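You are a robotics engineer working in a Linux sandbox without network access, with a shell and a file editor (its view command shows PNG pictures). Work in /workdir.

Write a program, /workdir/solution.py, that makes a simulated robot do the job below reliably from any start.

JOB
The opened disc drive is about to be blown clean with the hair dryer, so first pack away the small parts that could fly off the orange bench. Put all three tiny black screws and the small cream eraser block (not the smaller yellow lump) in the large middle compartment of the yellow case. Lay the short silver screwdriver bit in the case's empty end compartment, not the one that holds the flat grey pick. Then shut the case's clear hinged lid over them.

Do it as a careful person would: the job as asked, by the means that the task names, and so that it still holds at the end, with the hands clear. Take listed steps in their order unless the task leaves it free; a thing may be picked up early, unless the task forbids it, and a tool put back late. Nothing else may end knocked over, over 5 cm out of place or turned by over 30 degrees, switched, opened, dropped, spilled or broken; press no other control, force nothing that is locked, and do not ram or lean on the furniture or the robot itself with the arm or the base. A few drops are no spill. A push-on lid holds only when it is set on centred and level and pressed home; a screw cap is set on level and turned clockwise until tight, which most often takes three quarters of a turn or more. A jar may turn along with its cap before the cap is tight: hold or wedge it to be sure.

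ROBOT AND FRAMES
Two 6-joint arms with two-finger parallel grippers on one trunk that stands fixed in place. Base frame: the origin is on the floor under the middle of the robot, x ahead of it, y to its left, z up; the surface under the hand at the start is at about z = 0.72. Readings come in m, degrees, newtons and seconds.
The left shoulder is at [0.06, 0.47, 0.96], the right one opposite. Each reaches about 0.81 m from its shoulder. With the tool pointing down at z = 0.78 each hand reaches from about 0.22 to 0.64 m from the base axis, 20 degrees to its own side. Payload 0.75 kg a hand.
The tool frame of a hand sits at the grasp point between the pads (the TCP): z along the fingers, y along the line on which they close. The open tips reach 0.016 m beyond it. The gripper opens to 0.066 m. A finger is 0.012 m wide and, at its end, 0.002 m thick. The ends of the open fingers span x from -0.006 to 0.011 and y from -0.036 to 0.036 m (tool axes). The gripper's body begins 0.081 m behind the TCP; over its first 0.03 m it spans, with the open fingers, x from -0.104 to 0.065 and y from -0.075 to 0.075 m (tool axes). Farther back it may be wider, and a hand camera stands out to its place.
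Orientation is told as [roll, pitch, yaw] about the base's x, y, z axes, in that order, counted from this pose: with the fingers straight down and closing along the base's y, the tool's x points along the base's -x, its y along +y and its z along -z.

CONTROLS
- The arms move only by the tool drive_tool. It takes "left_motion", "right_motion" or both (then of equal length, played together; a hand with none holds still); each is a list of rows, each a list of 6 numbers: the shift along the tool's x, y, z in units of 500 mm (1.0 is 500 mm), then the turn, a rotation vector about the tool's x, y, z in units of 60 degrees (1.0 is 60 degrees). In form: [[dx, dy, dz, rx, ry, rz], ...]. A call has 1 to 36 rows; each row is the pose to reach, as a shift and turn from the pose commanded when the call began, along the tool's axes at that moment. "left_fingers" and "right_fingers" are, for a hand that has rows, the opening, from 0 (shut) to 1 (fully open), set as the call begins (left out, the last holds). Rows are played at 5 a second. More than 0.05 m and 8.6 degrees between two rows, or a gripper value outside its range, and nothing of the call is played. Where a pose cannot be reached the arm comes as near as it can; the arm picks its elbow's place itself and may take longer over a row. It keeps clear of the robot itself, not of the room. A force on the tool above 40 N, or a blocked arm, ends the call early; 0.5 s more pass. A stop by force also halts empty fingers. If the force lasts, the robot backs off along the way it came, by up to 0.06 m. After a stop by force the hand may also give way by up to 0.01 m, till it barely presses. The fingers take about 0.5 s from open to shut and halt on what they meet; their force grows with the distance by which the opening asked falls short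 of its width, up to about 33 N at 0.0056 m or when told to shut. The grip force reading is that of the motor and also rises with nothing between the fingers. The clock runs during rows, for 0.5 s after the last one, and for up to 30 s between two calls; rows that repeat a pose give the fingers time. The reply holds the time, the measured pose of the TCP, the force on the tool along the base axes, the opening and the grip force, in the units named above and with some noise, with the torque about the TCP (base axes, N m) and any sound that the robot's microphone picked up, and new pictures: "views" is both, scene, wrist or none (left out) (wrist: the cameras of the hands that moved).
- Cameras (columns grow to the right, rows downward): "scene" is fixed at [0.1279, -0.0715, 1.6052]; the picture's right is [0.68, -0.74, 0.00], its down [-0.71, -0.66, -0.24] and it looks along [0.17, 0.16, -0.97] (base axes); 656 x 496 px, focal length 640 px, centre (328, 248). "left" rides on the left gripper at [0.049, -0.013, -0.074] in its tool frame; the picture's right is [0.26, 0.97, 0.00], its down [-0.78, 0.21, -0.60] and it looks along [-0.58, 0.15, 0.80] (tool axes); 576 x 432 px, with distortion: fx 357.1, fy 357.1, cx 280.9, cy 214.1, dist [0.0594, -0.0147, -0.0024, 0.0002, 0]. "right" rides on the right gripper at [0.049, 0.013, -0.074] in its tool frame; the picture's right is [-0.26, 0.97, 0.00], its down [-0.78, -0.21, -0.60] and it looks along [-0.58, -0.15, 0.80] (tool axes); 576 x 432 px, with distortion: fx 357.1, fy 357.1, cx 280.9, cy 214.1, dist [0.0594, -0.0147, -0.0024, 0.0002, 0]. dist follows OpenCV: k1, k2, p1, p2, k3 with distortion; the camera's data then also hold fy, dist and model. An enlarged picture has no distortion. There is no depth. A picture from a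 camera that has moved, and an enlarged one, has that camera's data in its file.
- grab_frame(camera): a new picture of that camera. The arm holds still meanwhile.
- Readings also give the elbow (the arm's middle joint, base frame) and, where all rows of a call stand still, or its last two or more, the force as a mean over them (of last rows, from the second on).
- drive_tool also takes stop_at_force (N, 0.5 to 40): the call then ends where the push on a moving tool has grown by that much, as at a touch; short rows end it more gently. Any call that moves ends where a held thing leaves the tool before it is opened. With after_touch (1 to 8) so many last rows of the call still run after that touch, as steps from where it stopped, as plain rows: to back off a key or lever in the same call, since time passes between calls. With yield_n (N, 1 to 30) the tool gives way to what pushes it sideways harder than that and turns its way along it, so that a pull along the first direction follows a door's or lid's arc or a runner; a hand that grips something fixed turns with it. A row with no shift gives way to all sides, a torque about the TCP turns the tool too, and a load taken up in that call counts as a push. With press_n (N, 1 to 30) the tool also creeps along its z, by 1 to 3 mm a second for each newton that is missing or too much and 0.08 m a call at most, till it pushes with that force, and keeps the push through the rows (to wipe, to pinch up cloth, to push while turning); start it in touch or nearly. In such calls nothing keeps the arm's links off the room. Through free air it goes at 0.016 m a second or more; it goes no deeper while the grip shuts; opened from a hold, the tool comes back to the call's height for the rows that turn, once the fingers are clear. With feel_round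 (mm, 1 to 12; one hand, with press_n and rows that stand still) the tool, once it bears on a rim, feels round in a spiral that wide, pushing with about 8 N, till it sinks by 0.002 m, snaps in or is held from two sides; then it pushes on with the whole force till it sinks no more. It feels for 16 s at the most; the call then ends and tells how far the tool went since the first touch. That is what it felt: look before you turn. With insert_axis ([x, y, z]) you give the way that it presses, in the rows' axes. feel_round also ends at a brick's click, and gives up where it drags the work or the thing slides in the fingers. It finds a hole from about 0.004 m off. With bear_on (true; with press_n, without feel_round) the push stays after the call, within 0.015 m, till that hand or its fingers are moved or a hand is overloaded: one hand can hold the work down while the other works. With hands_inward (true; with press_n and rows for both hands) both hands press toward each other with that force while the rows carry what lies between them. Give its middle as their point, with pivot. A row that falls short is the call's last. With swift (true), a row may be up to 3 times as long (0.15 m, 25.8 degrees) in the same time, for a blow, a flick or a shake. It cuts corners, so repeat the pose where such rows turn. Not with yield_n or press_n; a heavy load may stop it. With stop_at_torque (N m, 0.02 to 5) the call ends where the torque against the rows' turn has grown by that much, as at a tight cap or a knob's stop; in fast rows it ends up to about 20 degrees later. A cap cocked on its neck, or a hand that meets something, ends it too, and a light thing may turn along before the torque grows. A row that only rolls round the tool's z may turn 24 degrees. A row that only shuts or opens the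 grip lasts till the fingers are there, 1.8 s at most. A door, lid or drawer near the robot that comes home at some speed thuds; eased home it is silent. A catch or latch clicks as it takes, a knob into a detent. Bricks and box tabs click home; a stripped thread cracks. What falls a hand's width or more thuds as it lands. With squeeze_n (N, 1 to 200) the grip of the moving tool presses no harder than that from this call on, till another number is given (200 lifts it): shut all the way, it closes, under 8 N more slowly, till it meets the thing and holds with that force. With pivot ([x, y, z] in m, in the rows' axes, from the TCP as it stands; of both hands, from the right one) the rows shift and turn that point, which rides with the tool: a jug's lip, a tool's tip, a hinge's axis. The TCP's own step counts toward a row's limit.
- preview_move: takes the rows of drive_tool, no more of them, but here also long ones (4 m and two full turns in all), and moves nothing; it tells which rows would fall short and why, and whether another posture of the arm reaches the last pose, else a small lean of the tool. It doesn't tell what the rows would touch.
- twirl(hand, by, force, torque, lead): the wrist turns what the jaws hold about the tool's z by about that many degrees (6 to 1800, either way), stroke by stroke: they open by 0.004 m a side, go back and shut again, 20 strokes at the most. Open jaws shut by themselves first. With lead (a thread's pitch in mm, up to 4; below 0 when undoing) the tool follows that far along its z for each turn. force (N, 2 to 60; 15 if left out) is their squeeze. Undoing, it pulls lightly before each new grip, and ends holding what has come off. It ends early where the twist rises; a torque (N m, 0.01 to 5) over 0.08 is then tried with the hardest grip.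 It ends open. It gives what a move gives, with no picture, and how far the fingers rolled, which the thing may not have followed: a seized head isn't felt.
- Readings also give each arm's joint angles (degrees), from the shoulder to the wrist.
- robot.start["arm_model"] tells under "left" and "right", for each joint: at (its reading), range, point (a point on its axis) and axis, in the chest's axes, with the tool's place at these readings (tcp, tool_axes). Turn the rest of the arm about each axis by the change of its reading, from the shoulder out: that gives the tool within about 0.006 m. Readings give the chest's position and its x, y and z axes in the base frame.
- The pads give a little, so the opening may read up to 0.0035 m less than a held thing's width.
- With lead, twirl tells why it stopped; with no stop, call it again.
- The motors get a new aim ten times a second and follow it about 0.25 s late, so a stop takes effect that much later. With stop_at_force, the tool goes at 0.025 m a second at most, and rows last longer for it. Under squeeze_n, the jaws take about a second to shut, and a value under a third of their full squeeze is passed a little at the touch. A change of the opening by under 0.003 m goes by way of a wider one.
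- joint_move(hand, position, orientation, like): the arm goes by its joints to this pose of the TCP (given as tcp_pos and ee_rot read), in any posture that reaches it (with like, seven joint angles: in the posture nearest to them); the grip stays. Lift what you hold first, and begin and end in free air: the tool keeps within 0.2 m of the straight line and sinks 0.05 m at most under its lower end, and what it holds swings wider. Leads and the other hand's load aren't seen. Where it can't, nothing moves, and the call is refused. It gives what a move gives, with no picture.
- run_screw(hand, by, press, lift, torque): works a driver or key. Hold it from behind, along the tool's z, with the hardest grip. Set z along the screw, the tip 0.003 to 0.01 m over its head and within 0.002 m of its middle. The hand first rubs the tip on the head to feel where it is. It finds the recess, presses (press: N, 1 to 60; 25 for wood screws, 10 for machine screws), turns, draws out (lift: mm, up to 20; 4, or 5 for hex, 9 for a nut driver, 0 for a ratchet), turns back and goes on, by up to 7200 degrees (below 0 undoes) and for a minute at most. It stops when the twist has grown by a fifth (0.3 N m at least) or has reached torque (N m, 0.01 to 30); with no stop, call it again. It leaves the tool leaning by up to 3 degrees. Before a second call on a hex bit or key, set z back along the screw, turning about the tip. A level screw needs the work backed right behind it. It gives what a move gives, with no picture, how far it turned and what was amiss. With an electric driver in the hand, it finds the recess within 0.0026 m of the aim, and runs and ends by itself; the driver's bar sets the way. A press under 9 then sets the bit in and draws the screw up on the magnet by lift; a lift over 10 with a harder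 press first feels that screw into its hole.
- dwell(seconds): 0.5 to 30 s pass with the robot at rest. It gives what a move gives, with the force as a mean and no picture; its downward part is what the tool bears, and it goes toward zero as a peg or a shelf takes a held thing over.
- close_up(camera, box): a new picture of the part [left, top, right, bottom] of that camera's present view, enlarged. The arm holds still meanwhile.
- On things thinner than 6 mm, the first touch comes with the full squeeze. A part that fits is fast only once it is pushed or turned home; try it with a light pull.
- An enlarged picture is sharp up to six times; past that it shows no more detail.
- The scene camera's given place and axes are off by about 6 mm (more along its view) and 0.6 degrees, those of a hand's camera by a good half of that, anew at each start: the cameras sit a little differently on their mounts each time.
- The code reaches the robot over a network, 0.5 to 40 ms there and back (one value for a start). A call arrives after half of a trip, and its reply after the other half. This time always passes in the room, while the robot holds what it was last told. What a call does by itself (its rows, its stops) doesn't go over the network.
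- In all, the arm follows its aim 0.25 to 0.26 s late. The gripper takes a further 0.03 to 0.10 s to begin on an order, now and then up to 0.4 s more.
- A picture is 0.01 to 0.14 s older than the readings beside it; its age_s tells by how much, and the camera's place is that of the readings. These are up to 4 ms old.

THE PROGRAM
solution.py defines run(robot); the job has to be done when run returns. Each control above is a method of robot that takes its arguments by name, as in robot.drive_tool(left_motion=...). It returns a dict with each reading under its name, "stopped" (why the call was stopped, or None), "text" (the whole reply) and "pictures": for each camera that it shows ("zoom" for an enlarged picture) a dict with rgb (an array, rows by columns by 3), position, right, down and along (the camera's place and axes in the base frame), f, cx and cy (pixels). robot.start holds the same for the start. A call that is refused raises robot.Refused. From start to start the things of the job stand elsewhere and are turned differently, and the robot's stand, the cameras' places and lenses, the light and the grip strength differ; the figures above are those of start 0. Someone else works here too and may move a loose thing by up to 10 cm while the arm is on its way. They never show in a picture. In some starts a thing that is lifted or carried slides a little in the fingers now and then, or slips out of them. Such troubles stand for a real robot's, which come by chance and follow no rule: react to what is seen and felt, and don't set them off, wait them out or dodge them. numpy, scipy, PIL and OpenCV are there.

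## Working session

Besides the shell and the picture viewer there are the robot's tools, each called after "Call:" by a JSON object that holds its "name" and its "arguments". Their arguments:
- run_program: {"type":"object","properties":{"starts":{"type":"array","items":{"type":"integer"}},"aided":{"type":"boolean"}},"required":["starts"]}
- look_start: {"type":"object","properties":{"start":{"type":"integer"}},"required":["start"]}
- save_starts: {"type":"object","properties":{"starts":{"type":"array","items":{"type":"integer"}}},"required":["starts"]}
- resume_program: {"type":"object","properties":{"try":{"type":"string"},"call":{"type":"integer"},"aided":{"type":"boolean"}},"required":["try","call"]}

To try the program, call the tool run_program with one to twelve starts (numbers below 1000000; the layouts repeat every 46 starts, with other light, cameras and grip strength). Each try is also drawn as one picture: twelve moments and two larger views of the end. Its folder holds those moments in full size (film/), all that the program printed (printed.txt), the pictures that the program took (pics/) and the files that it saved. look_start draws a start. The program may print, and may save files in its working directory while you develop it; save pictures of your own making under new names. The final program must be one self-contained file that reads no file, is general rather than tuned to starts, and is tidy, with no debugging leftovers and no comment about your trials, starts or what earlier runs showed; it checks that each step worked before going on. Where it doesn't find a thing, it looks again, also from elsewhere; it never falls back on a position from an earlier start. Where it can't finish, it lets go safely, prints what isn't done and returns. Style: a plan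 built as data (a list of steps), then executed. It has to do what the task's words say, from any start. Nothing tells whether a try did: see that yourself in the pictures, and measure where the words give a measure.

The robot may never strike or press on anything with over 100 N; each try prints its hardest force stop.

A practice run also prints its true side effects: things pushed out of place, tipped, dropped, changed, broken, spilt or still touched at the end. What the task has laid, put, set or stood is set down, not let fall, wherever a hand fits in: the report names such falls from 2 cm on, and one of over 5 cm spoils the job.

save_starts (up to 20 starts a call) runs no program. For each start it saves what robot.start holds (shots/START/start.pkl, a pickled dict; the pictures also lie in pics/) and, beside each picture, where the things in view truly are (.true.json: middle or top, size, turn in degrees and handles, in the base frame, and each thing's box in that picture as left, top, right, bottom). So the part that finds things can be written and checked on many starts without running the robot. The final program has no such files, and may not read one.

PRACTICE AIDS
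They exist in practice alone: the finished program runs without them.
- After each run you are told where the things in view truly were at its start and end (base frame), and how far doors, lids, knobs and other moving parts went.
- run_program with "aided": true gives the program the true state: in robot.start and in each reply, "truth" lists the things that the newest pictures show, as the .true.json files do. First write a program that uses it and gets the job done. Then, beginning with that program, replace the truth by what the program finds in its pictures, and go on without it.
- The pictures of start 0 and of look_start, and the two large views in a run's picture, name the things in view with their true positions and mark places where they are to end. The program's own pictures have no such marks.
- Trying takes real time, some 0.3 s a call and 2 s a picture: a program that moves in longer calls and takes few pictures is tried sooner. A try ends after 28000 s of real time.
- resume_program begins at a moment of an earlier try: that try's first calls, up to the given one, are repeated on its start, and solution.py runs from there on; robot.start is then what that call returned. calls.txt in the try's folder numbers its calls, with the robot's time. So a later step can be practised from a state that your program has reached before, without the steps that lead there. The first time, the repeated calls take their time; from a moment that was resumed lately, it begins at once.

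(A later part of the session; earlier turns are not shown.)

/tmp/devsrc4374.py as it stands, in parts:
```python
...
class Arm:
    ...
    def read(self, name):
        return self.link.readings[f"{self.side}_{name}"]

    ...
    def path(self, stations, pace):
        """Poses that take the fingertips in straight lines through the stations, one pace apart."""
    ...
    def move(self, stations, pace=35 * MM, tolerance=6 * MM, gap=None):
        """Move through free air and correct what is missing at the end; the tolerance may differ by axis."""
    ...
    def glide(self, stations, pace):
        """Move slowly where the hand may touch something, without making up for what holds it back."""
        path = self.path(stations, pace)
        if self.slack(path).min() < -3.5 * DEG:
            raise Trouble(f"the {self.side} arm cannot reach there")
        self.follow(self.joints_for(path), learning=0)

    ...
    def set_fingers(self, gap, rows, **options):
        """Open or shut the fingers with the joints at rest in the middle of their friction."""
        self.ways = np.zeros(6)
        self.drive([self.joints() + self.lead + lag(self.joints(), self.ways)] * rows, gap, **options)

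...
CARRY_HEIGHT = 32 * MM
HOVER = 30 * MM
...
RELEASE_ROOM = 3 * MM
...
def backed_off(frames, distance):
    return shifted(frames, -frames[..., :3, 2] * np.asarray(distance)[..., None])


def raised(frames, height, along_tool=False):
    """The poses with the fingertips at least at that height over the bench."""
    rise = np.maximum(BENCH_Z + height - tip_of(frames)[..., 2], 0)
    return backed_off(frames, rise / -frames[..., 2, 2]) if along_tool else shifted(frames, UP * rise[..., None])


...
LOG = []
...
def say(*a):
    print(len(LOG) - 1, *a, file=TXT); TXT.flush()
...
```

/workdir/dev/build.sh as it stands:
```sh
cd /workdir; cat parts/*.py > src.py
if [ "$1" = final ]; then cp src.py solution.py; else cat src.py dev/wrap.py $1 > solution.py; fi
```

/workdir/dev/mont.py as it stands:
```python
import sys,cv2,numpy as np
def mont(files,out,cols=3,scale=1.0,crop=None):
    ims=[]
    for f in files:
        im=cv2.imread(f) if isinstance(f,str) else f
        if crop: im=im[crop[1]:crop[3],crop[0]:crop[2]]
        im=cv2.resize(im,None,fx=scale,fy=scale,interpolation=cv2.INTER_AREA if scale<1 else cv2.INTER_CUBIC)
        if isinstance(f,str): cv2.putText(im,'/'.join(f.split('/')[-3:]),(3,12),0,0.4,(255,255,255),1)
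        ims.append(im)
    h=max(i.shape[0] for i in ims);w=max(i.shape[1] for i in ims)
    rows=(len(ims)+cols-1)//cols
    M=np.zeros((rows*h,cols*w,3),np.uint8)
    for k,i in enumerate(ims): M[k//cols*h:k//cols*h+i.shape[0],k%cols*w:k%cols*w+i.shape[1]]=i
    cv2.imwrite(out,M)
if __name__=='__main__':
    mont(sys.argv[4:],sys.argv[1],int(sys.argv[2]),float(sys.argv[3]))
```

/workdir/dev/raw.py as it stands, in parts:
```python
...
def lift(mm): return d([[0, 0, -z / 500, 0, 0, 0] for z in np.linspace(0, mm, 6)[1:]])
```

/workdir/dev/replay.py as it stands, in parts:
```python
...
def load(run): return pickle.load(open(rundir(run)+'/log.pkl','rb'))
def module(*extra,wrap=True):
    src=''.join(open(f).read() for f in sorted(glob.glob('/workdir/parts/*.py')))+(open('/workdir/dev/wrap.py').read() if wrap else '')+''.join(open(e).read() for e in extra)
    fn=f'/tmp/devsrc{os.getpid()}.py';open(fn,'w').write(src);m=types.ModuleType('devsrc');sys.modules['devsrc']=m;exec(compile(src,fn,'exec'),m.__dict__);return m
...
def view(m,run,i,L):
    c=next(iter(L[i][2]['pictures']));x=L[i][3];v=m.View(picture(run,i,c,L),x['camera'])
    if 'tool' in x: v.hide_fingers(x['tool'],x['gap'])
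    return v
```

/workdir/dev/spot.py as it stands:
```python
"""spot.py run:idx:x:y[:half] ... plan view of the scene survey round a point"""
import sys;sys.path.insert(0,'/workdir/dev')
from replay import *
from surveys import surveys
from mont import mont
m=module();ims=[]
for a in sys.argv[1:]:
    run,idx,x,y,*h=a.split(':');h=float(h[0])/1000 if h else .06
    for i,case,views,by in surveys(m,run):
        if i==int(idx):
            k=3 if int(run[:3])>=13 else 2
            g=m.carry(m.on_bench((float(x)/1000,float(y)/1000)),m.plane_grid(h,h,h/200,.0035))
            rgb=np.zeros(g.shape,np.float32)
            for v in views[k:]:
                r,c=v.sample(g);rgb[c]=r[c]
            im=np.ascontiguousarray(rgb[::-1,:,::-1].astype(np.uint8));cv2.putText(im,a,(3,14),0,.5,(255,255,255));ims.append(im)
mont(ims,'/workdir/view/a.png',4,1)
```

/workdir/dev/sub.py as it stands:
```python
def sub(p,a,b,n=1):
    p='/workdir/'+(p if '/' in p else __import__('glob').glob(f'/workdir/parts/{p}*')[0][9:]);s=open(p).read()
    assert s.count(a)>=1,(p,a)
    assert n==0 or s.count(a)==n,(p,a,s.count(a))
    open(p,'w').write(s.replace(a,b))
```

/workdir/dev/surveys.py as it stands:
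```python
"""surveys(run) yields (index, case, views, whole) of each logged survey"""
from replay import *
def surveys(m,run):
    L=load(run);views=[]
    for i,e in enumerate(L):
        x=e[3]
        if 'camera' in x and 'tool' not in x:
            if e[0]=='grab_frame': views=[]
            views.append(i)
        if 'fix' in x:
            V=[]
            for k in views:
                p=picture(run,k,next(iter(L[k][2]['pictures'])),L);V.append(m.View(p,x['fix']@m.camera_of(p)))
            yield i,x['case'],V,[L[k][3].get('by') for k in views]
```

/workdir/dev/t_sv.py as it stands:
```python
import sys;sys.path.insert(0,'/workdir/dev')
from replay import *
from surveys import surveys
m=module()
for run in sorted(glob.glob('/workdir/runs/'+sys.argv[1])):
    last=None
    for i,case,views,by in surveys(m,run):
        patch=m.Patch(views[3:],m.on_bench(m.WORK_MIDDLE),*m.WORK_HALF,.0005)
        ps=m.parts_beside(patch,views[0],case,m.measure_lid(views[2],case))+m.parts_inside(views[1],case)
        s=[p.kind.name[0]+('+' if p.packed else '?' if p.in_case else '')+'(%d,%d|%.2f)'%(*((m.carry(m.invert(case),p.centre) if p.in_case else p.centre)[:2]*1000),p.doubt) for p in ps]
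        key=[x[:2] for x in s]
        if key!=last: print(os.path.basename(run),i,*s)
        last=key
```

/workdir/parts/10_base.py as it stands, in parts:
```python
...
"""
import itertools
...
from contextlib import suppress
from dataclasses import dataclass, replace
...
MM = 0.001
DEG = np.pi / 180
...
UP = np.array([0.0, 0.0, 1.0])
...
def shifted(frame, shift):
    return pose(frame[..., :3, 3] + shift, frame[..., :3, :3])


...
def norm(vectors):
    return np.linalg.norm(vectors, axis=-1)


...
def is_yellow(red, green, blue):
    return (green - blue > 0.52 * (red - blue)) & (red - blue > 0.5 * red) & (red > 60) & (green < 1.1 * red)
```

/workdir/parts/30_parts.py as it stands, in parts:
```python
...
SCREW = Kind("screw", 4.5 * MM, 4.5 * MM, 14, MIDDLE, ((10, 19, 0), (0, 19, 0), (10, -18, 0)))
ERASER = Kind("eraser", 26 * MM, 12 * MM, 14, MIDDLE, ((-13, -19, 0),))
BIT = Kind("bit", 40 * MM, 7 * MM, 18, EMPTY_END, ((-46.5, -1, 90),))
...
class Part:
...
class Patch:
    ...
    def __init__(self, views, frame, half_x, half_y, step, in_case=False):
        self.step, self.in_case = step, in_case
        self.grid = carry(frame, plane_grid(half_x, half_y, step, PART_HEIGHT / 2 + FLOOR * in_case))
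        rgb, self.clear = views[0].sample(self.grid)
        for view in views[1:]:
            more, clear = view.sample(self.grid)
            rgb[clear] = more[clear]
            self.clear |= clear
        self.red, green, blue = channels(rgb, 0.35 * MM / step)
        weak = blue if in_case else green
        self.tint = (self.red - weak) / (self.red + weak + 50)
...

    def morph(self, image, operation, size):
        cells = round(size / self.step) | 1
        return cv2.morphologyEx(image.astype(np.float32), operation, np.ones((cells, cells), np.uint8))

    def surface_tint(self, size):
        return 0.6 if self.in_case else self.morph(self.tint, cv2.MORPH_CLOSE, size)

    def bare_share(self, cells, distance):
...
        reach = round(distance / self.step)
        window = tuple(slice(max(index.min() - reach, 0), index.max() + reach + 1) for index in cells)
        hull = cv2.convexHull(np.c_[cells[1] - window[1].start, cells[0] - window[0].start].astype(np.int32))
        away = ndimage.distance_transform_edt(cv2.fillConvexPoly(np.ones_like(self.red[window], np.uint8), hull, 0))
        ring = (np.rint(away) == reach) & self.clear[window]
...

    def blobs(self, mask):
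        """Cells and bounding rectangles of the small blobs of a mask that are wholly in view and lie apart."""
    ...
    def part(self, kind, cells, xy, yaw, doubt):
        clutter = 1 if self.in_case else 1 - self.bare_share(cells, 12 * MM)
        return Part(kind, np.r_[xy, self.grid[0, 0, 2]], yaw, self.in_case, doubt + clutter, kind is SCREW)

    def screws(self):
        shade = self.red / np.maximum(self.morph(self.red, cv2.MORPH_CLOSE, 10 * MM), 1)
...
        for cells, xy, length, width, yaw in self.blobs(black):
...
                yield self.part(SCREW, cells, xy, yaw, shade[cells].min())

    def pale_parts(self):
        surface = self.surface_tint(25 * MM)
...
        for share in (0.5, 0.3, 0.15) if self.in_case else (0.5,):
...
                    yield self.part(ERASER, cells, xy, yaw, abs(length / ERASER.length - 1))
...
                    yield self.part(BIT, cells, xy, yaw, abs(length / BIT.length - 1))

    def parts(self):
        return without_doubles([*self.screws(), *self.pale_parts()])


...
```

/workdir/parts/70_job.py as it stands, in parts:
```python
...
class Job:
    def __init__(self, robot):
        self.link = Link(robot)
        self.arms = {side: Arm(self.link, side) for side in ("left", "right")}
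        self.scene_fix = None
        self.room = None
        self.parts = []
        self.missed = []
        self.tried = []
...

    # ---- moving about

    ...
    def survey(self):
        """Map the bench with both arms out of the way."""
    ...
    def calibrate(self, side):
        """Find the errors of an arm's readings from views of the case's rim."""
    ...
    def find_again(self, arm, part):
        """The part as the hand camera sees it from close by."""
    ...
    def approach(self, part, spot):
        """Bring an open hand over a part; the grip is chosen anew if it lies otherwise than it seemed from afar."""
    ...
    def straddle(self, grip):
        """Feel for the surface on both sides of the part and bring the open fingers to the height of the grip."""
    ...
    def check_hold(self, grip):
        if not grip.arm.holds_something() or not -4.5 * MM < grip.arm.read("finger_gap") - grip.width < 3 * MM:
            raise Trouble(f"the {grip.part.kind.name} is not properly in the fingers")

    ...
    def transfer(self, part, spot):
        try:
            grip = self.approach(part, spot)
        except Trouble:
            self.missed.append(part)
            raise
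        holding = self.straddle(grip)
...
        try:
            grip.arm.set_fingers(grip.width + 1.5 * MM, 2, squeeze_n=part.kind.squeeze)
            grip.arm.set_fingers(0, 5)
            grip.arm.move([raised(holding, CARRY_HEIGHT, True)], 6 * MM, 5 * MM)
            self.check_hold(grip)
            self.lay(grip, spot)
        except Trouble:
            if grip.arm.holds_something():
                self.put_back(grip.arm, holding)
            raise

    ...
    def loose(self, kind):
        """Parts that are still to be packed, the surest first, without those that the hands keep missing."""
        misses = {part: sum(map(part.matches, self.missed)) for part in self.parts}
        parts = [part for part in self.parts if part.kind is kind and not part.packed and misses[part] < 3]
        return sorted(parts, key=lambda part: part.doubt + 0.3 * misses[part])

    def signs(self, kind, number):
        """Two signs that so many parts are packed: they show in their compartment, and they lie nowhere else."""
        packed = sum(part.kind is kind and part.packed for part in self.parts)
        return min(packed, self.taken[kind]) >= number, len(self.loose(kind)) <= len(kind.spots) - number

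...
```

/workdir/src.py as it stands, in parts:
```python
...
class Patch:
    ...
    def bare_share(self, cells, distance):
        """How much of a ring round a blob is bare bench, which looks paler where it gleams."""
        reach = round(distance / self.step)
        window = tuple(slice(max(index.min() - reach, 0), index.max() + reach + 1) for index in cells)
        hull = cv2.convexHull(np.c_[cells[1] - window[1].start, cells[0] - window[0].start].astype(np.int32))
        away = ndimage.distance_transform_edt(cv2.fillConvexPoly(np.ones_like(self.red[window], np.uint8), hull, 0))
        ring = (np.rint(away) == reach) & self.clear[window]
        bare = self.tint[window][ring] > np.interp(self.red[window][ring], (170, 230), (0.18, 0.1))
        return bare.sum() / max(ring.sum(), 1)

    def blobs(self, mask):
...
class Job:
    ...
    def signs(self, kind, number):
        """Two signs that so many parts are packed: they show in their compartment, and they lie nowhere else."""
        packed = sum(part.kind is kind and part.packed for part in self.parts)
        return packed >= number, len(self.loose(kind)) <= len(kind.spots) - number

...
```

View /workdir/view/a.png

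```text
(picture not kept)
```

```bash
cd /workdir && cat > /tmp/ed.py <<'E'
import sys;sys.path.insert(0,'/workdir/dev')
from sub import sub
sub('30','''        self.tint = (self.red - weak) / (self.red + weak + 50)
''','''        self.tint = (self.red - weak) / (self.red + weak + 50)
        # The bare bench looks paler where it gleams.
        self.bare = self.tint > np.interp(self.red, (170, 230), (0.18, 0.1))
''')
sub('30','''"""How much of a ring round a blob is bare bench, which looks paler where it gleams."""''','''"""How much of a ring round a blob is bare bench."""''')
sub('30','''        bare = self.tint[window][ring] > np.interp(self.red[window][ring], (170, 230), (0.18, 0.1))
        return bare.sum() / max(ring.sum(), 1)
''','''        return self.bare[window][ring].sum() / max(ring.sum(), 1)
''')
s=open('/workdir/parts/30_parts.py').read()
a=s.index('    def screws');b=s.index('    def parts(self)')
s=s[:a]+'''    def screws(self):
        shade = self.red / np.maximum(self.morph(self.red, cv2.MORPH_CLOSE, 10 * MM), 1)
        dark, darkest = (0.52, 0.3) if self.in_case else (0.72, 0.38)
        black = (shade < dark) & (self.tint < 0.63 * self.surface_tint(10 * MM))
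        for cells, xy, length, width, yaw in self.blobs(black):
            if length < 14 * MM and 1.8 * MM < width < 8 * MM and shade[cells].min() < darkest:
                yield self.part(SCREW, cells, xy, yaw, shade[cells].min())

    def pale_parts(self):
        surface = self.surface_tint(25 * MM)
        broad = self.morph(~self.bare, cv2.MORPH_OPEN, 24 * MM) > 0
        for share in (0.5, 0.3, 0.15) if self.in_case else (0.5,):
            for cells, xy, length, width, yaw in self.blobs((self.tint < np.maximum(share * surface, 0.08)) & ~broad):
                fill = len(cells[0]) * self.step ** 2 / (length * width)
                if 22 * MM < length < 35 * MM and 10 * MM < width < 22 * MM and fill > 0.7:
                    yield self.part(ERASER, cells, xy, yaw, abs(length / ERASER.length - 1))
                elif 25 * MM < length < 47 * MM and 2.5 * MM < width < 11 * MM and fill > 0.35:
                    yield self.part(BIT, cells, xy, yaw, abs(length / BIT.length - 1))

'''+s[b:]
open('/workdir/parts/30_parts.py','w').write(s)
sub('10','import itertools\n','import itertools\nfrom collections import Counter\n')
sub('70','''        self.tried = []

    # ---- moving''','''        self.tried = []
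        self.taken = Counter()

    # ---- moving''')
sub('70','''        holding = self.straddle(grip)
''','''        holding = self.straddle(grip)
        self.taken[part.kind] += 1
''')
sub('70','''        return packed >= number, len''','''        return min(packed, self.taken[kind]) >= number, len''')
E
python3 /tmp/ed.py; python3 dev/t_sv.py '01[367]*' | cut -c4-; cat > dev/t_fa.py <<'E'
"""find_again on all logged close views"""
import sys;sys.path.insert(0,'/workdir/dev')
from replay import *
m=module(wrap=False);n=0;sc=[]
fs=m.fit_screw
def f(*a):
    r=fs(*a);sc.append(r[1]);return r
m.fit_screw=f
for run in sorted(glob.glob('/workdir/runs/'+sys.argv[1])):
    L=load(run)
    for i,e in enumerate(L):
        if 'kind' in e[3]:
            v=view(m,run,i,L);A=type('A',(),{'look':lambda s,p:(v,None)})();k=getattr(m,e[3]['kind'].upper());n+=1
            p=m.Part(k,e[3]['centre'],e[3]['yaw'],e[3]['centre'][2]>.725,0,k is m.SCREW)
            try:
                q=m.Job.find_again(None,A,p)
                if m.norm(q.centre-p.centre)>(.0012 if q.upright or k is not m.SCREW else .003): print(run[-12:],i,k.name,((q.centre-p.centre)*1000).round(1),q.upright)
            except m.Trouble: print(run[-12:],i,k.name,'MISSED')
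print(n,np.sort(sc)[:8].round(2))
E
python3 dev/t_fa.py '01[2367]*'
```

```text
_start47 12 s(425,-152|0.28) s(470,-8|0.27) s(336,136|0.22) b(365,-41|0.03) e(546,127|0.20)
_start47 73 s(425,-152|0.28) s(470,-8|0.27) b(365,-41|0.03) e(546,127|0.20) s+(2,13|1.19)
_start47 96 s(470,-8|0.28) b(365,-41|0.03) e(546,127|0.20) s+(2,13|1.19)
_start47 127 b(365,-41|0.03) e(546,127|0.20) s+(2,13|1.19) s+(1,21|1.23)
_start49 13 s(484,15|0.23) s(309,31|0.23) s(373,135|0.23) b(323,14|0.02) e(298,184|0.05)
_start49 66 s(484,15|0.22) s(309,31|0.23) s(413,90|0.55) b(323,14|0.02) e(297,184|0.05) s?(54,-31|1.29)
_start49 90 s(595,17|0.17) s(309,31|0.22) s(413,90|0.55) b(323,14|0.02) b(715,98|0.35) e(298,184|0.05)
_start49 101 s(595,17|0.16) s(309,31|0.23) s(413,90|0.55) b(323,14|0.02) e(297,184|0.05)
_start87 11 s(496,-171|0.15) s(323,-23|0.21) s(353,38|0.21) b(273,25|0.36) e(392,52|0.05)
_start87 71 s(323,-22|0.23) s(353,38|0.20) b(273,25|0.36) e(392,52|0.05) s+(18,18|1.24)
_start87 99 s(323,-23|0.23) b(273,25|0.36) e(392,52|0.05) s+(0,14|1.22) s+(18,18|1.25)
_start87 153 b(273,25|0.36) e(392,52|0.05) s+(19,-18|1.20) s+(0,14|1.22) s+(18,18|1.25)
_start87 185 b(273,25|0.36) s+(19,-18|1.24) s+(0,14|1.27) s+(18,19|1.21) e+(-13,-18|1.02)
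_start47 12 s(425,-152|0.28) s(470,-8|0.27) s(336,136|0.22) b(365,-41|0.03) e(546,127|0.20)
_start49 13 s(484,15|0.23) s(309,31|0.23) s(373,135|0.23) b(323,14|0.02) e(298,184|0.05)
_start49 288 s(484,15|0.23) s(384,127|0.29) b(323,14|0.02) e(297,184|0.05) s?(54,-31|1.30)
_start49 299 s(484,15|0.23) s(384,127|0.29) b(323,14|0.02) e(297,184|0.05)
_start49 310 s(484,15|0.23) s(691,102|0.50) s(384,127|0.28) b(323,14|0.02) e(297,184|0.05)
_start49 321 s(484,15|0.22) s(384,127|0.30) b(323,14|0.02) e(297,184|0.05)
_start49 332 s(484,15|0.22) s(384,127|0.30) b(323,14|0.02) b(716,98|0.36) e(297,184|0.05)
_start49 343 s(484,15|0.23) s(691,102|0.50) s(384,127|0.30) b(323,14|0.02) e(297,184|0.05)
_start49 354 s(484,15|0.23) s(384,127|0.28) b(323,14|0.02) e(298,184|0.05)
_start49 365 s(484,15|0.23) s(384,127|0.29) b(323,14|0.02) b(715,98|0.35) e(297,184|0.05)
_start49 376 s(484,15|0.23) s(384,127|0.29) b(323,14|0.02) e(298,184|0.05)
_start0 13 s(559,-215|0.33) s(283,-142|0.19) s(274,7|0.17) s(312,223|0.18) s(612,294|0.56) b(236,58|0.01) e(306,94|0.04)
_start0 149 s(559,-215|0.36) s(274,7|0.17) s(312,223|0.18) s(612,294|0.58) b(236,58|0.01) e(306,94|0.04)
_start2 11 s(569,-85|0.13) s(682,33|0.48) s(218,44|0.24) s(322,136|0.27) s(297,394|0.57) b(366,22|0.01) e(343,153|0.04)
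_start2 202 s(569,-85|0.12) s(682,33|0.49) s(218,44|0.23) s(319,137|0.25) s(298,394|0.57) b(366,22|0.01) e(343,153|0.04) s?(-54,25|1.29)Traceback (most recent call last):
  File "/workdir/dev/t_fa.py", line 14, in <module>
    p=m.Part(k,e[3]['centre'],e[3]['yaw'],e[3]['centre'][2]>.725,0,k is m.SCREW)
               ~~~~^^^^^^^^^^
KeyError: 'centre'
```

```bash
cd /workdir && sed -i "s/if 'kind' in e\[3\]:/if 'kind' in e[3] and 'centre' in e[3]:/" dev/t_fa.py && python3 dev/t_fa.py '01[2367]*'; python3 dev/spot.py 017_start0:13:559:-215:30 017_start0:13:612:294:30 017_start2:11:682:33:30 016_start49:332:716:98:40
```

```text
/012_start41 111 screw MISSED
/013_start47 46 screw [2.1 3.  0. ] True
/013_start47 99 screw [0.7 2.3 0. ] True
/013_start49 70 screw [-0.4  2.1  0. ] True
/016_start49 76 screw [ 1.6 -1.1  0. ] True
/016_start49 218 screw [ 1.2 -2.   0. ] True
/016_start49 261 screw [ 1.3 -1.9  0. ] True
s/017_start0 119 screw [1.8 0.7 0. ] True
s/017_start0 234 screw [ 2.  -0.6  0. ] True
s/017_start0 280 screw [ 1.7 -0.2  0. ] True
s/017_start2 85 screw [ 1.3 -2.6  0. ] True
s/017_start2 129 screw [ 1.4 -2.6  0. ] True
s/017_start2 145 screw [ 0.1 -1.2  0. ] True
s/017_start2 179 screw [ 1.5 -1.9  0. ] True
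97 [0.69 0.7  0.72 0.79 0.79 0.8  0.84 0.84]
```

View /workdir/view/a.png

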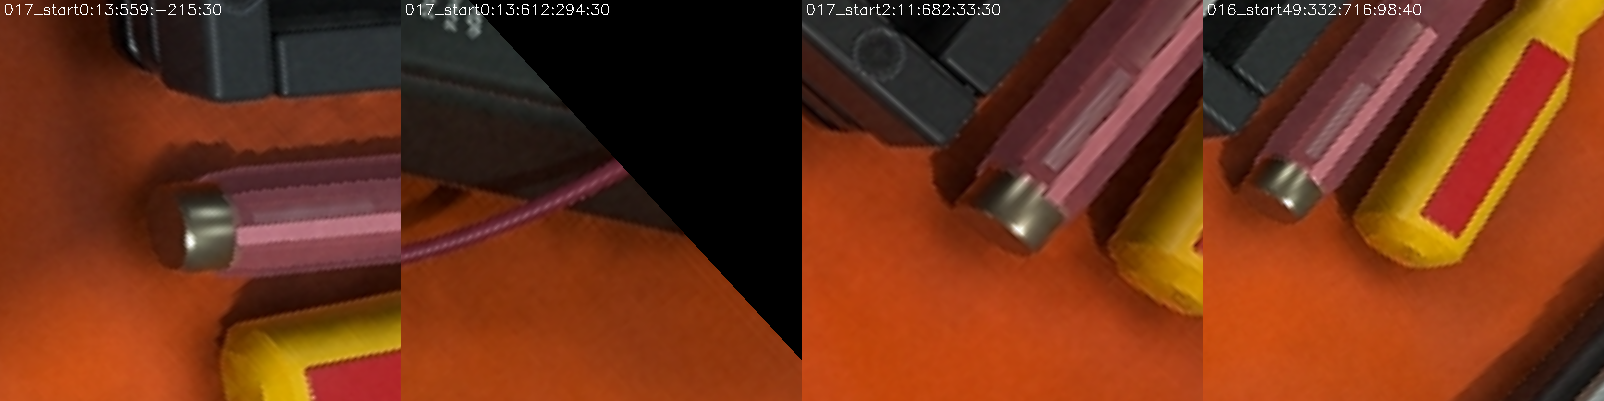

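```bash
cd /workdir && cat > /tmp/ed.py <<'E'
import sys;sys.path.insert(0,'/workdir/dev')
from sub import sub
sub('30','''        self.bare = self.tint > np.interp(self.red, (170, 230), (0.18, 0.1))
''','''        self.bare = (self.tint > np.interp(self.red, (170, 230), (0.18, 0.1))) & (blue < 1.12 * green + 3)
        self.yellow = is_yellow(self.red, green, blue)
''')
sub('30','''                fill = len(cells[0]) * self.step''','''                fill = np.sum(~self.yellow[cells] | self.in_case) * self.step''')
sub('70','''        holding = self.straddle(grip)
        self.taken[part.kind] += 1
        try:
            grip.arm.set_fingers(grip.width + 1.5 * MM, 2, squeeze_n=part.kind.squeeze)
            grip.arm.set_fingers(0, 5)
            grip.arm.move([raised(holding, CARRY_HEIGHT, True)], 6 * MM, 5 * MM)
            self.check_hold(grip)
            self.lay(grip, spot)
''','''        holding = self.straddle(grip)
        try:
            self.lift(grip, holding)
            self.lay(grip, spot)
''')
sub('70','''    def lay(self, grip, spot):
''','''    def lift(self, grip, holding):
        self.taken[grip.part.kind] += 1
        grip.arm.set_fingers(grip.width + 1.5 * MM, 2, squeeze_n=grip.part.kind.squeeze)
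        grip.arm.set_fingers(0, 5)
        grip.arm.move([raised(holding, CARRY_HEIGHT, True)], 6 * MM, 5 * MM)
        self.check_hold(grip)

    def lay(self, grip, spot):
''')
sub('70','if likeness > 0.5:','if likeness > 0.55:')
E
python3 /tmp/ed.py; python3 dev/t_sv.py '017*' | cut -c4-; grep -E "^(10[5-9]|11[0-2]) " runs/012_start41/dev.txt | cut -c1-150; cat > dev/g3.py <<'E'

def trial(robot):
    job = Job(robot); job.survey(); job.calibrate('left'); job.calibrate('right')
    rng = np.random.default_rng(int(abs(job.room.case[0, 3]) * 1e5))
    part = None; used = []
    for n in range(42):
        try:
            if part is None or n % 14 == 0:
                if n: job.survey()
                if n and n % 14 == 0: used.append(last)
                part = min(job.loose(SCREW), key=lambda p: p.doubt + .2 * sum(norm(p.centre - u) < 30 * MM for u in used))
            last = part.centre; job.tried = job.tried[-1:] if rng.random() < .5 else []
            grip = job.approach(part, SCREW.spots[0]); arm = grip.arm; part = grip.part
            k0 = len(LOG); holding = job.straddle(grip); k = len(LOG)
            sq = (7, 14)[n % 2]; object.__setattr__(SCREW, 'squeeze', sq); ok = 'ok'
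            try: job.lift(grip, holding)
            except Trouble: ok = 'FAIL'
            rd = lambda i: (round(LOG[i][2][arm.side + '_finger_gap'] / MM, 1), round(LOG[i][2][arm.side + '_finger_force'])) if i < len(LOG) else None
            mv = (np.array(LOG[min(k + 1, len(LOG) - 1)][2][arm.side + '_tcp_pos']) - LOG[k - 1][2][arm.side + '_tcp_pos']) / MM
            say('TRY', k, ok, sq, 'up' if part.upright else 'ly', round(grip.pitch / DEG), round(grip.roll / DEG), 'n', k - k0, LOG[k - 1][3]['err'].round(1), mv.round(1), rd(k), rd(k + 1))
            if ok == 'ok':
                drop = 9 * MM * (n % 14 > 8)
                arm.move([shifted(holding, UP * (drop + 5 * MM))], 6 * MM); arm.glide([shifted(holding, UP * drop)], 3 * MM)
                arm.set_fingers(grip.width + RELEASE_ROOM, 3)
                arm.glide([backed_off(holding, HOVER)], 10 * MM)
        except Trouble:
            part = None
E
bash dev/build.sh dev/g3.py
```

```text
_start0 13 s(559,-215|0.33) s(283,-142|0.19) s(274,7|0.17) s(312,223|0.18) b(236,58|0.01) e(306,94|0.04)
_start0 149 s(559,-215|0.36) s(274,7|0.17) s(312,223|0.18) b(236,58|0.01) e(306,94|0.04)
_start2 11 s(569,-85|0.13) s(682,33|0.48) s(218,44|0.24) s(322,136|0.27) s(297,394|0.57) b(366,22|0.01) e(343,153|0.04)
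_start2 202 s(569,-85|0.12) s(682,33|0.49) s(218,44|0.23) s(319,137|0.25) s(298,394|0.57) b(366,22|0.01) e(343,153|0.04) s?(-54,25|1.29)
106 grip screw [266.68 432.23] left [315.   5.   0.] 5.3 t 0.6
111   seen screw [-1.01  2.85] -6.9
```

Call:
{"name": "run_program", "arguments": {"starts": [49,47,0], "aided": true}}

```text
start 49: the program ran to its end; ended at 1334 s after 843 calls; force stops 0; side effects: none; picture: runs/018_start49/film.png
truly, at the start (base frame, m): laptop screw middle [0.373, 0.136, 0.723], turned 147.0 degrees; screw case middle well top [0.457, 0.073, 0.723], turned -45.0 degrees; laptop screw middle [0.308, 0.031, 0.723], turned 179.0 degrees; laptop screw middle [0.484, 0.014, 0.723], turned 162.0 degrees; eraser middle [0.298, 0.185, 0.723], turned -64.0 degrees; driver bit middle [0.322, 0.015, 0.723], turned -136.0 degrees; screw case near well top [0.428, 0.044, 0.723], turned -45.0 degrees; clear case lid middle [0.499, 0.038, 0.774], turned to 110.0 degrees (shut 0.0, open 180.0); laser sled middle [0.565, 0.403, 0.76], slid to 0.0 (shut 0.0, open 0.016); drive spindle middle [0.602, 0.395, 0.76], turned to -0.0 degrees (shut 0.0, open 360.0); disc tray middle [0.593, 0.409, 0.756], slid to 0.0 (shut 0.0, open 0.095); screw case middle [0.46, 0.078, 0.729], turned -45.0 degrees; disc drive middle [0.603, 0.393, 0.758], turned -56.0 degrees; near memory clip middle [0.604, 0.268, 0.748], turned to 0.0 degrees (shut 0.0, open 4.0); memory module middle [0.623, 0.298, 0.746], turned -40.0 degrees; zero knob middle [0.351, 0.504, 0.755], turned to -0.0 degrees (shut -90.0, open 90.0)
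truly, at the end (base frame, m): laptop screw middle [0.361, 0.146, 0.723], turned 135.0 degrees; screw case middle well top [0.457, 0.073, 0.723], turned -45.0 degrees; eraser middle [0.298, 0.185, 0.723], turned -64.0 degrees; driver bit middle [0.322, 0.015, 0.723], turned -136.0 degrees; screw case near well top [0.428, 0.044, 0.723], turned -45.0 degrees; clear case lid middle [0.499, 0.038, 0.774], turned to 110.0 degrees (shut 0.0, open 180.0); screw case middle [0.46, 0.078, 0.729], turned -45.0 degrees; prying pick middle [0.48, 0.119, 0.724], turned -45.0 degrees; near memory clip middle [0.604, 0.268, 0.748], turned to 0.0 degrees (shut 0.0, open 4.0); black laptop lid middle [0.611, 0.301, 0.723], turned to -0.0 degrees (shut 0.0, open 125.0); opened laptop middle [0.612, 0.302, 0.74], turned -40.0 degrees; memory module middle [0.623, 0.298, 0.746], turned -40.0 degrees; test lead middle [0.27, 0.447, 0.73]; laser sled middle [0.565, 0.403, 0.76], slid to 0.0 (shut 0.0, open 0.016); hair dryer cord middle [0.669, 0.028, 0.726]; far memory clip middle [0.649, 0.322, 0.748], turned to 0.0 degrees (shut 0.0, open 4.0)
truly, parts that move: clear case lid turns from 0 (shut) to 180 (open) degrees: 110 at the start, 110 to 110 on the way, 110 at the end; laser sled slides from 0 (shut) to 16 (open) mm: 0 at the start, 0 to 0 on the way, 0 at the end; drive spindle turns from 0 (shut) to 360 (open) degrees: -0 at the start, -0 to -0 on the way, -0 at the end; disc tray slides from 0 (shut) to 95 (open) mm: 0 at the start, 0 to 0 on the way, 0 at the end; near memory clip turns from 0 (shut) to 4 (open) degrees: 0 at the start, 0 to 0 on the way, 0 at the end; zero knob turns from -90 (shut) to 90 (open) degrees: -0 at the start, -0 to -0 on the way, -0 at the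 end; range dial turns from 0 (shut) to 330 (open) degrees: -0 at the start, -0 to -0 on the way, -0 at the end; black laptop lid turns from 0 (shut) to 125 (open) degrees: -0 at the start, -0 to -0 on the way, -0 at the end

start 47: the program ran to its end; ended at 1478 s after 829 calls; force stops 2, the hardest at 40 N; side effects: none; picture: runs/018_start47/film.png
truly, at the start (base frame, m): screw case middle well top [0.475, -0.072, 0.723], turned -90.0 degrees; laptop screw middle [0.474, -0.009, 0.723], turned 175.0 degrees; eraser middle [0.549, 0.126, 0.723], turned -89.0 degrees; driver bit middle [0.369, -0.043, 0.723], turned -61.0 degrees; screw case near well top [0.433, -0.072, 0.723], turned -90.0 degrees; clear case lid middle [0.48, -0.126, 0.774], turned to 110.0 degrees (shut 0.0, open 180.0); screw case middle [0.48, -0.07, 0.729], turned -90.0 degrees; prying pick middle [0.524, -0.055, 0.724], turned -90.0 degrees; test lead middle [0.607, 0.325, 0.73]; red meter plug middle [0.651, 0.316, 0.758], turned -102.0 degrees; network plug middle [0.603, 0.356, 0.724], turned -137.0 degrees; near memory clip middle [0.717, -0.038, 0.748], turned to 0.0 degrees (shut 0.0, open 4.0); hair dryer cord middle [0.593, -0.253, 0.726]; zero knob middle [0.704, 0.308, 0.755], turned to -0.0 degrees (shut -90.0, open 90.0); range dial middle [0.687, 0.352, 0.756], turned to -0.0 degrees (shut 0.0, open 330.0); memory module middle [0.751, -0.03, 0.746], turned -85.0 degrees
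truly, at the end (base frame, m): screw case middle well top [0.475, -0.072, 0.723], turned -90.0 degrees; laptop screw middle [0.453, -0.018, 0.722], turned -42.0 degrees; eraser middle [0.549, 0.126, 0.723], turned -89.0 degrees; driver bit middle [0.369, -0.043, 0.723], turned -61.0 degrees; screw case near well top [0.433, -0.072, 0.723], turned -90.0 degrees; clear case lid middle [0.48, -0.126, 0.774], turned to 110.1 degrees (shut 0.0, open 180.0); screw case middle [0.48, -0.07, 0.729], turned -90.0 degrees; prying pick middle [0.524, -0.055, 0.724], turned -90.0 degrees; near memory clip middle [0.717, -0.038, 0.748], turned to 0.0 degrees (shut 0.0, open 4.0); hair dryer cord middle [0.593, -0.253, 0.726]; black laptop lid middle [0.745, -0.019, 0.723], turned to -0.0 degrees (shut 0.0, open 125.0); opened laptop middle [0.746, -0.019, 0.74], turned -85.0 degrees; memory module middle [0.751, -0.03, 0.746], turned -85.0 degrees; far memory clip middle [0.786, -0.032, 0.748], turned to 0.0 degrees (shut 0.0, open 4.0); laser sled middle [0.785, 0.086, 0.76], slid to 0.0 (shut 0.0, open 0.016); disc drive middle [0.805, 0.051, 0.758], turned -101.0 degrees
truly, parts that move: clear case lid turns from 0 (shut) to 180 (open) degrees: 110 at the start, 110 to 110.1 on the way, 110.1 at the end; near memory clip turns from 0 (shut) to 4 (open) degrees: 0 at the start, 0 to 0 on the way, 0 at the end; zero knob turns from -90 (shut) to 90 (open) degrees: -0 at the start, -0 to -0 on the way, -0 at the end; range dial turns from 0 (shut) to 330 (open) degrees: -0 at the start, -0 to -0 on the way, -0 at the end; black laptop lid turns from 0 (shut) to 125 (open) degrees: -0 at the start, -0 to -0 on the way, -0 at the end; far memory clip turns from 0 (shut) to 4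 (open) degrees: 0 at the start, 0 to 0 on the way, 0 at the end; laser sled slides from 0 (shut) to 16 (open) mm: 0 at the start, 0 to 0 on the way, 0 at the end; drive spindle turns from 0 (shut) to 360 (open) degrees: -0 at the start, -0 to -0 on the way, -0 at the end

start 0: the program ran to its end; ended at 1367 s after 842 calls; force stops 0; side effects: none; picture: runs/018_start0/film.png
truly, at the start (base frame, m): screw case middle well top [0.375, -0.072, 0.723], turned -90.0 degrees; eraser middle [0.305, 0.094, 0.723], turned 152.0 degrees; driver bit middle [0.236, 0.058, 0.723], turned 25.0 degrees; screw case near well top [0.333, -0.072, 0.723], turned -90.0 degrees; clear case lid middle [0.38, -0.126, 0.774], turned to 110.0 degrees (shut 0.0, open 180.0); red meter plug middle [0.551, 0.316, 0.758], turned -102.0 degrees; test lead middle [0.507, 0.325, 0.73]; prying pick middle [0.424, -0.055, 0.724], turned -90.0 degrees; screw case middle [0.38, -0.07, 0.729], turned -90.0 degrees; zero knob middle [0.604, 0.308, 0.755], turned to -0.0 degrees (shut -90.0, open 90.0); hair dryer cord middle [0.493, -0.253, 0.726]; range dial middle [0.587, 0.352, 0.756], turned to -0.0 degrees (shut 0.0, open 330.0); test lead middle [0.607, 0.364, 0.748]; multimeter middle [0.623, 0.343, 0.737], turned -102.0 degrees; laser sled middle [0.685, 0.085, 0.76], slid to 0.0 (shut 0.0, open 0.016); near memory clip middle [0.617, -0.038, 0.748], turned to 0.0 degrees (shut 0.0, open 4.0)
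truly, at the end (base frame, m): screw case middle well top [0.375, -0.072, 0.723], turned -90.0 degrees; laptop screw middle [0.298, -0.185, 0.722], turned -133.0 degrees; eraser middle [0.305, 0.094, 0.723], turned 152.0 degrees; driver bit middle [0.236, 0.058, 0.723], turned 25.0 degrees; screw case near well top [0.333, -0.072, 0.723], turned -90.0 degrees; clear case lid middle [0.38, -0.126, 0.774], turned to 110.0 degrees (shut 0.0, open 180.0); screw case middle [0.38, -0.07, 0.729], turned -90.0 degrees; prying pick middle [0.424, -0.055, 0.724], turned -90.0 degrees; hair dryer cord middle [0.493, -0.253, 0.726]; mains tester middle [0.622, -0.211, 0.727], turned 5.0 degrees; flat screwdriver middle [0.665, -0.221, 0.729], turned 11.0 degrees; network plug middle [0.503, 0.356, 0.724], turned -137.0 degrees; test lead middle [0.507, 0.325, 0.73]; near memory clip middle [0.617, -0.038, 0.748], turned to 0.0 degrees (shut 0.0, open 4.0); red meter plug middle [0.551, 0.316, 0.758], turned -102.0 degrees; phone plug middle [0.52, 0.517, 0.726], turned 98.0 degrees
truly, parts that move: clear case lid turns from 0 (shut) to 180 (open) degrees: 110 at the start, 110 to 110 on the way, 110 at the end; zero knob turns from -90 (shut) to 90 (open) degrees: -0 at the start, -0 to -0 on the way, -0 at the end; range dial turns from 0 (shut) to 330 (open) degrees: -0 at the start, -0 to -0 on the way, -0 at the end; laser sled slides from 0 (shut) to 16 (open) mm: 0 at the start, 0 to 0 on the way, 0 at the end; near memory clip turns from 0 (shut) to 4 (open) degrees: 0 at the start, 0 to 0 on the way, 0 at the end; black laptop lid turns from 0 (shut) to 125 (open) degrees: -0 at the start, -0 to -0 on the way, -0 at the end; far memory clip turns from 0 (shut) to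 4 (open) degrees: 0 at the start, 0 to 0 on the way, 0 at the end; drive spindle turns from 0 (shut) to 360 (open) degrees: -0 at the start, -0 to -0 on the way, -0 at the end
```

```bash
cd /workdir; for r in runs/018*; do echo $r; grep TRY $r/dev.txt | awk '{print $4,$5,$6}' | sort | uniq -c | tr '\n' ';'; echo; grep -E "FAIL|TROUBLE|Trace|Error" $r/dev.txt | cut -c1-130 | uniq -f1 | head -14; done; grep -h "TRY.* ok" runs/018*/dev.txt | awk '{print $5,$6,$(NF-1),$NF}' | sort | uniq -c | tr -s ' ' | tr '\n' ';'
```

```text
runs/018_start0
      1 FAIL 7 up;      3 ok 14 ly;     16 ok 14 up;      3 ok 7 ly;     16 ok 7 up;
669 TROUBLE the screw is not properly in the fingers
669 TRY 667 FAIL 7 up 0 0 n 9 [ 0.7  0.6 -0. ] [ 0.1  0.3 -0.1] (5.8, 0) (0.0, 8)
673 TROUBLE the screw is not where it was seen
770 TROUBLE the views of the screw do not agree
runs/018_start47
      3 FAIL 14 ly;      1 FAIL 14 up;      4 FAIL 7 ly;      2 FAIL 7 up;     13 ok 14 ly;      1 ok 14 up;     11 ok 7 ly;      4 ok 7 up;
66 TROUBLE the screw is not properly in the fingers
66 TRY 64 FAIL 7 up -30 0 n 15 [-0.   0.1  2. ] [-1.1 -2.  -2. ] (5.7, 0) (0.0, 7)
336 TROUBLE the right arm stopped: stopped in row 2 (right hand): the force on the tool passed its limit at 40 N (the readings are
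336 TRY 335 FAIL 14 up -20 0 n 9 [ 0.1 -0.1 -0.9] [2.8 0.6 5.7] (8.8, 0) (0.0, 21)
352 TROUBLE the right arm stopped: stopped in row 4 (right hand): the held thing left the tool; the commanded pose is now the meas
352 TRY 351 FAIL 7 up 20 0 n 10 [ 0.7  0.1 -0.2] [-0.5  0.7  1.4] (6.5, 0) (0.0, 3)
372 TROUBLE the screw is not properly in the fingers
372 TRY 370 FAIL 14 ly 35 -5 n 5 [ 0.1  0.  -0. ] [0.  1.  1.4] (5.5, 1) (0.0, 7)
424 TROUBLE the screw is not properly in the fingers
424 TRY 422 FAIL 7 ly 35 0 n 5 [0.7 2.1 0.7] [0.3 0.7 0.7] (7.3, 0) (0.0, 0)
428 TROUBLE the screw is not where it was seen
537 TROUBLE the screw is not properly in the fingers
537 TRY 535 FAIL 7 ly 10 5 n 6 [-0.1  0.   0.2] [3.1 1.7 5.8] (5.0, 0) (0.0, 10)
548 TROUBLE the screw is not properly in the fingers
runs/018_start49
      3 FAIL 14 up;      1 FAIL 7 up;     18 ok 14 up;     18 ok 7 up;
507 TROUBLE the screw is not properly in the fingers
507 TRY 505 FAIL 14 up 5 0 n 7 [ 0.3 -0.1 -1. ] [-0.8 -0.5  0.1] (7.2, 0) (0.0, 0)
557 TROUBLE the screw is not properly in the fingers
557 TRY 555 FAIL 7 up 5 0 n 6 [0.5 0.9 0.3] [-1.1  0.1 -0.1] (6.0, 0) (0.0, 6)
572 TROUBLE the screw is not properly in the fingers
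572 TRY 570 FAIL 14 up 5 0 n 8 [ 0.1 -0.7  0.8] [0.8 1.2 0.5] (6.4, 0) (0.0, 3)
588 TROUBLE the screw is not where it was seen
615 TROUBLE the screw is not properly in the fingers
615 TRY 613 FAIL 14 up 40 15 n 8 [-0.9  0.6 -0.3] [-0.1 -0.5 -0.4] (8.0, 0) (0.0, 17)
620 TROUBLE the screw is not where it was seen
 4 14 ly (3.2, 13); 6 14 ly (3.2, 14); 1 14 ly (3.2, 15); 1 14 ly (3.4, 13); 1 14 ly (3.4, 16); 1 14 ly (3.5, 13); 2 14 ly (3.6, 13); 1 14 up (0.6, 15); 11 14 up (0.8, 33); 1 14 up (1.0, 32); 6 14 up (1.0, 33); 2 14 up (1.0, 34); 2 14 up (1.2, 12); 1 14 up (1.2, 13); 1 14 up (1.2, 14); 2 14 up (1.2, 15); 1 14 up (1.2, 19); 1 14 up (1.3, 12); 1 14 up (1.3, 14); 1 14 up (1.3, 15); 3 14 up (1.3, 16); 1 14 up (1.3, 17); 1 7 ly (3.4, 12); 4 7 ly (3.4, 9); 1 7 ly (3.5, 8); 2 7 ly (3.5, 9); 2 7 ly (3.6, 10); 1 7 ly (3.6, 12); 1 7 ly (3.8, 8); 2 7 ly (3.8, 9); 2 7 up (0.8, 33); 2 7 up (1.0, 20); 2 7 up (1.0, 22); 3 7 up (1.2, 12); 2 7 up (1.2, 13); 3 7 up (1.2, 14); 2 7 up (1.2, 15); 1 7 up (1.2, 16); 1 7 up (1.2, 17); 2 7 up (1.2, 20); 1 7 up (1.2, 21); 1 7 up (1.3, 10); 1 7 up (1.3, 11); 2 7 up (1.3, 12); 1 7 up (1.3, 13); 2 7 up (1.3, 15); 2 7 up (1.3, 16); 1 7 up (1.3, 17); 1 7 up (1.5, 10); 1 7 up (1.6, 5); 1 7 up (1.6, 7); 2 7 up (1.6, 8); 1 7 up (1.7, 6); 1 7 up (3.2, 9);
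```

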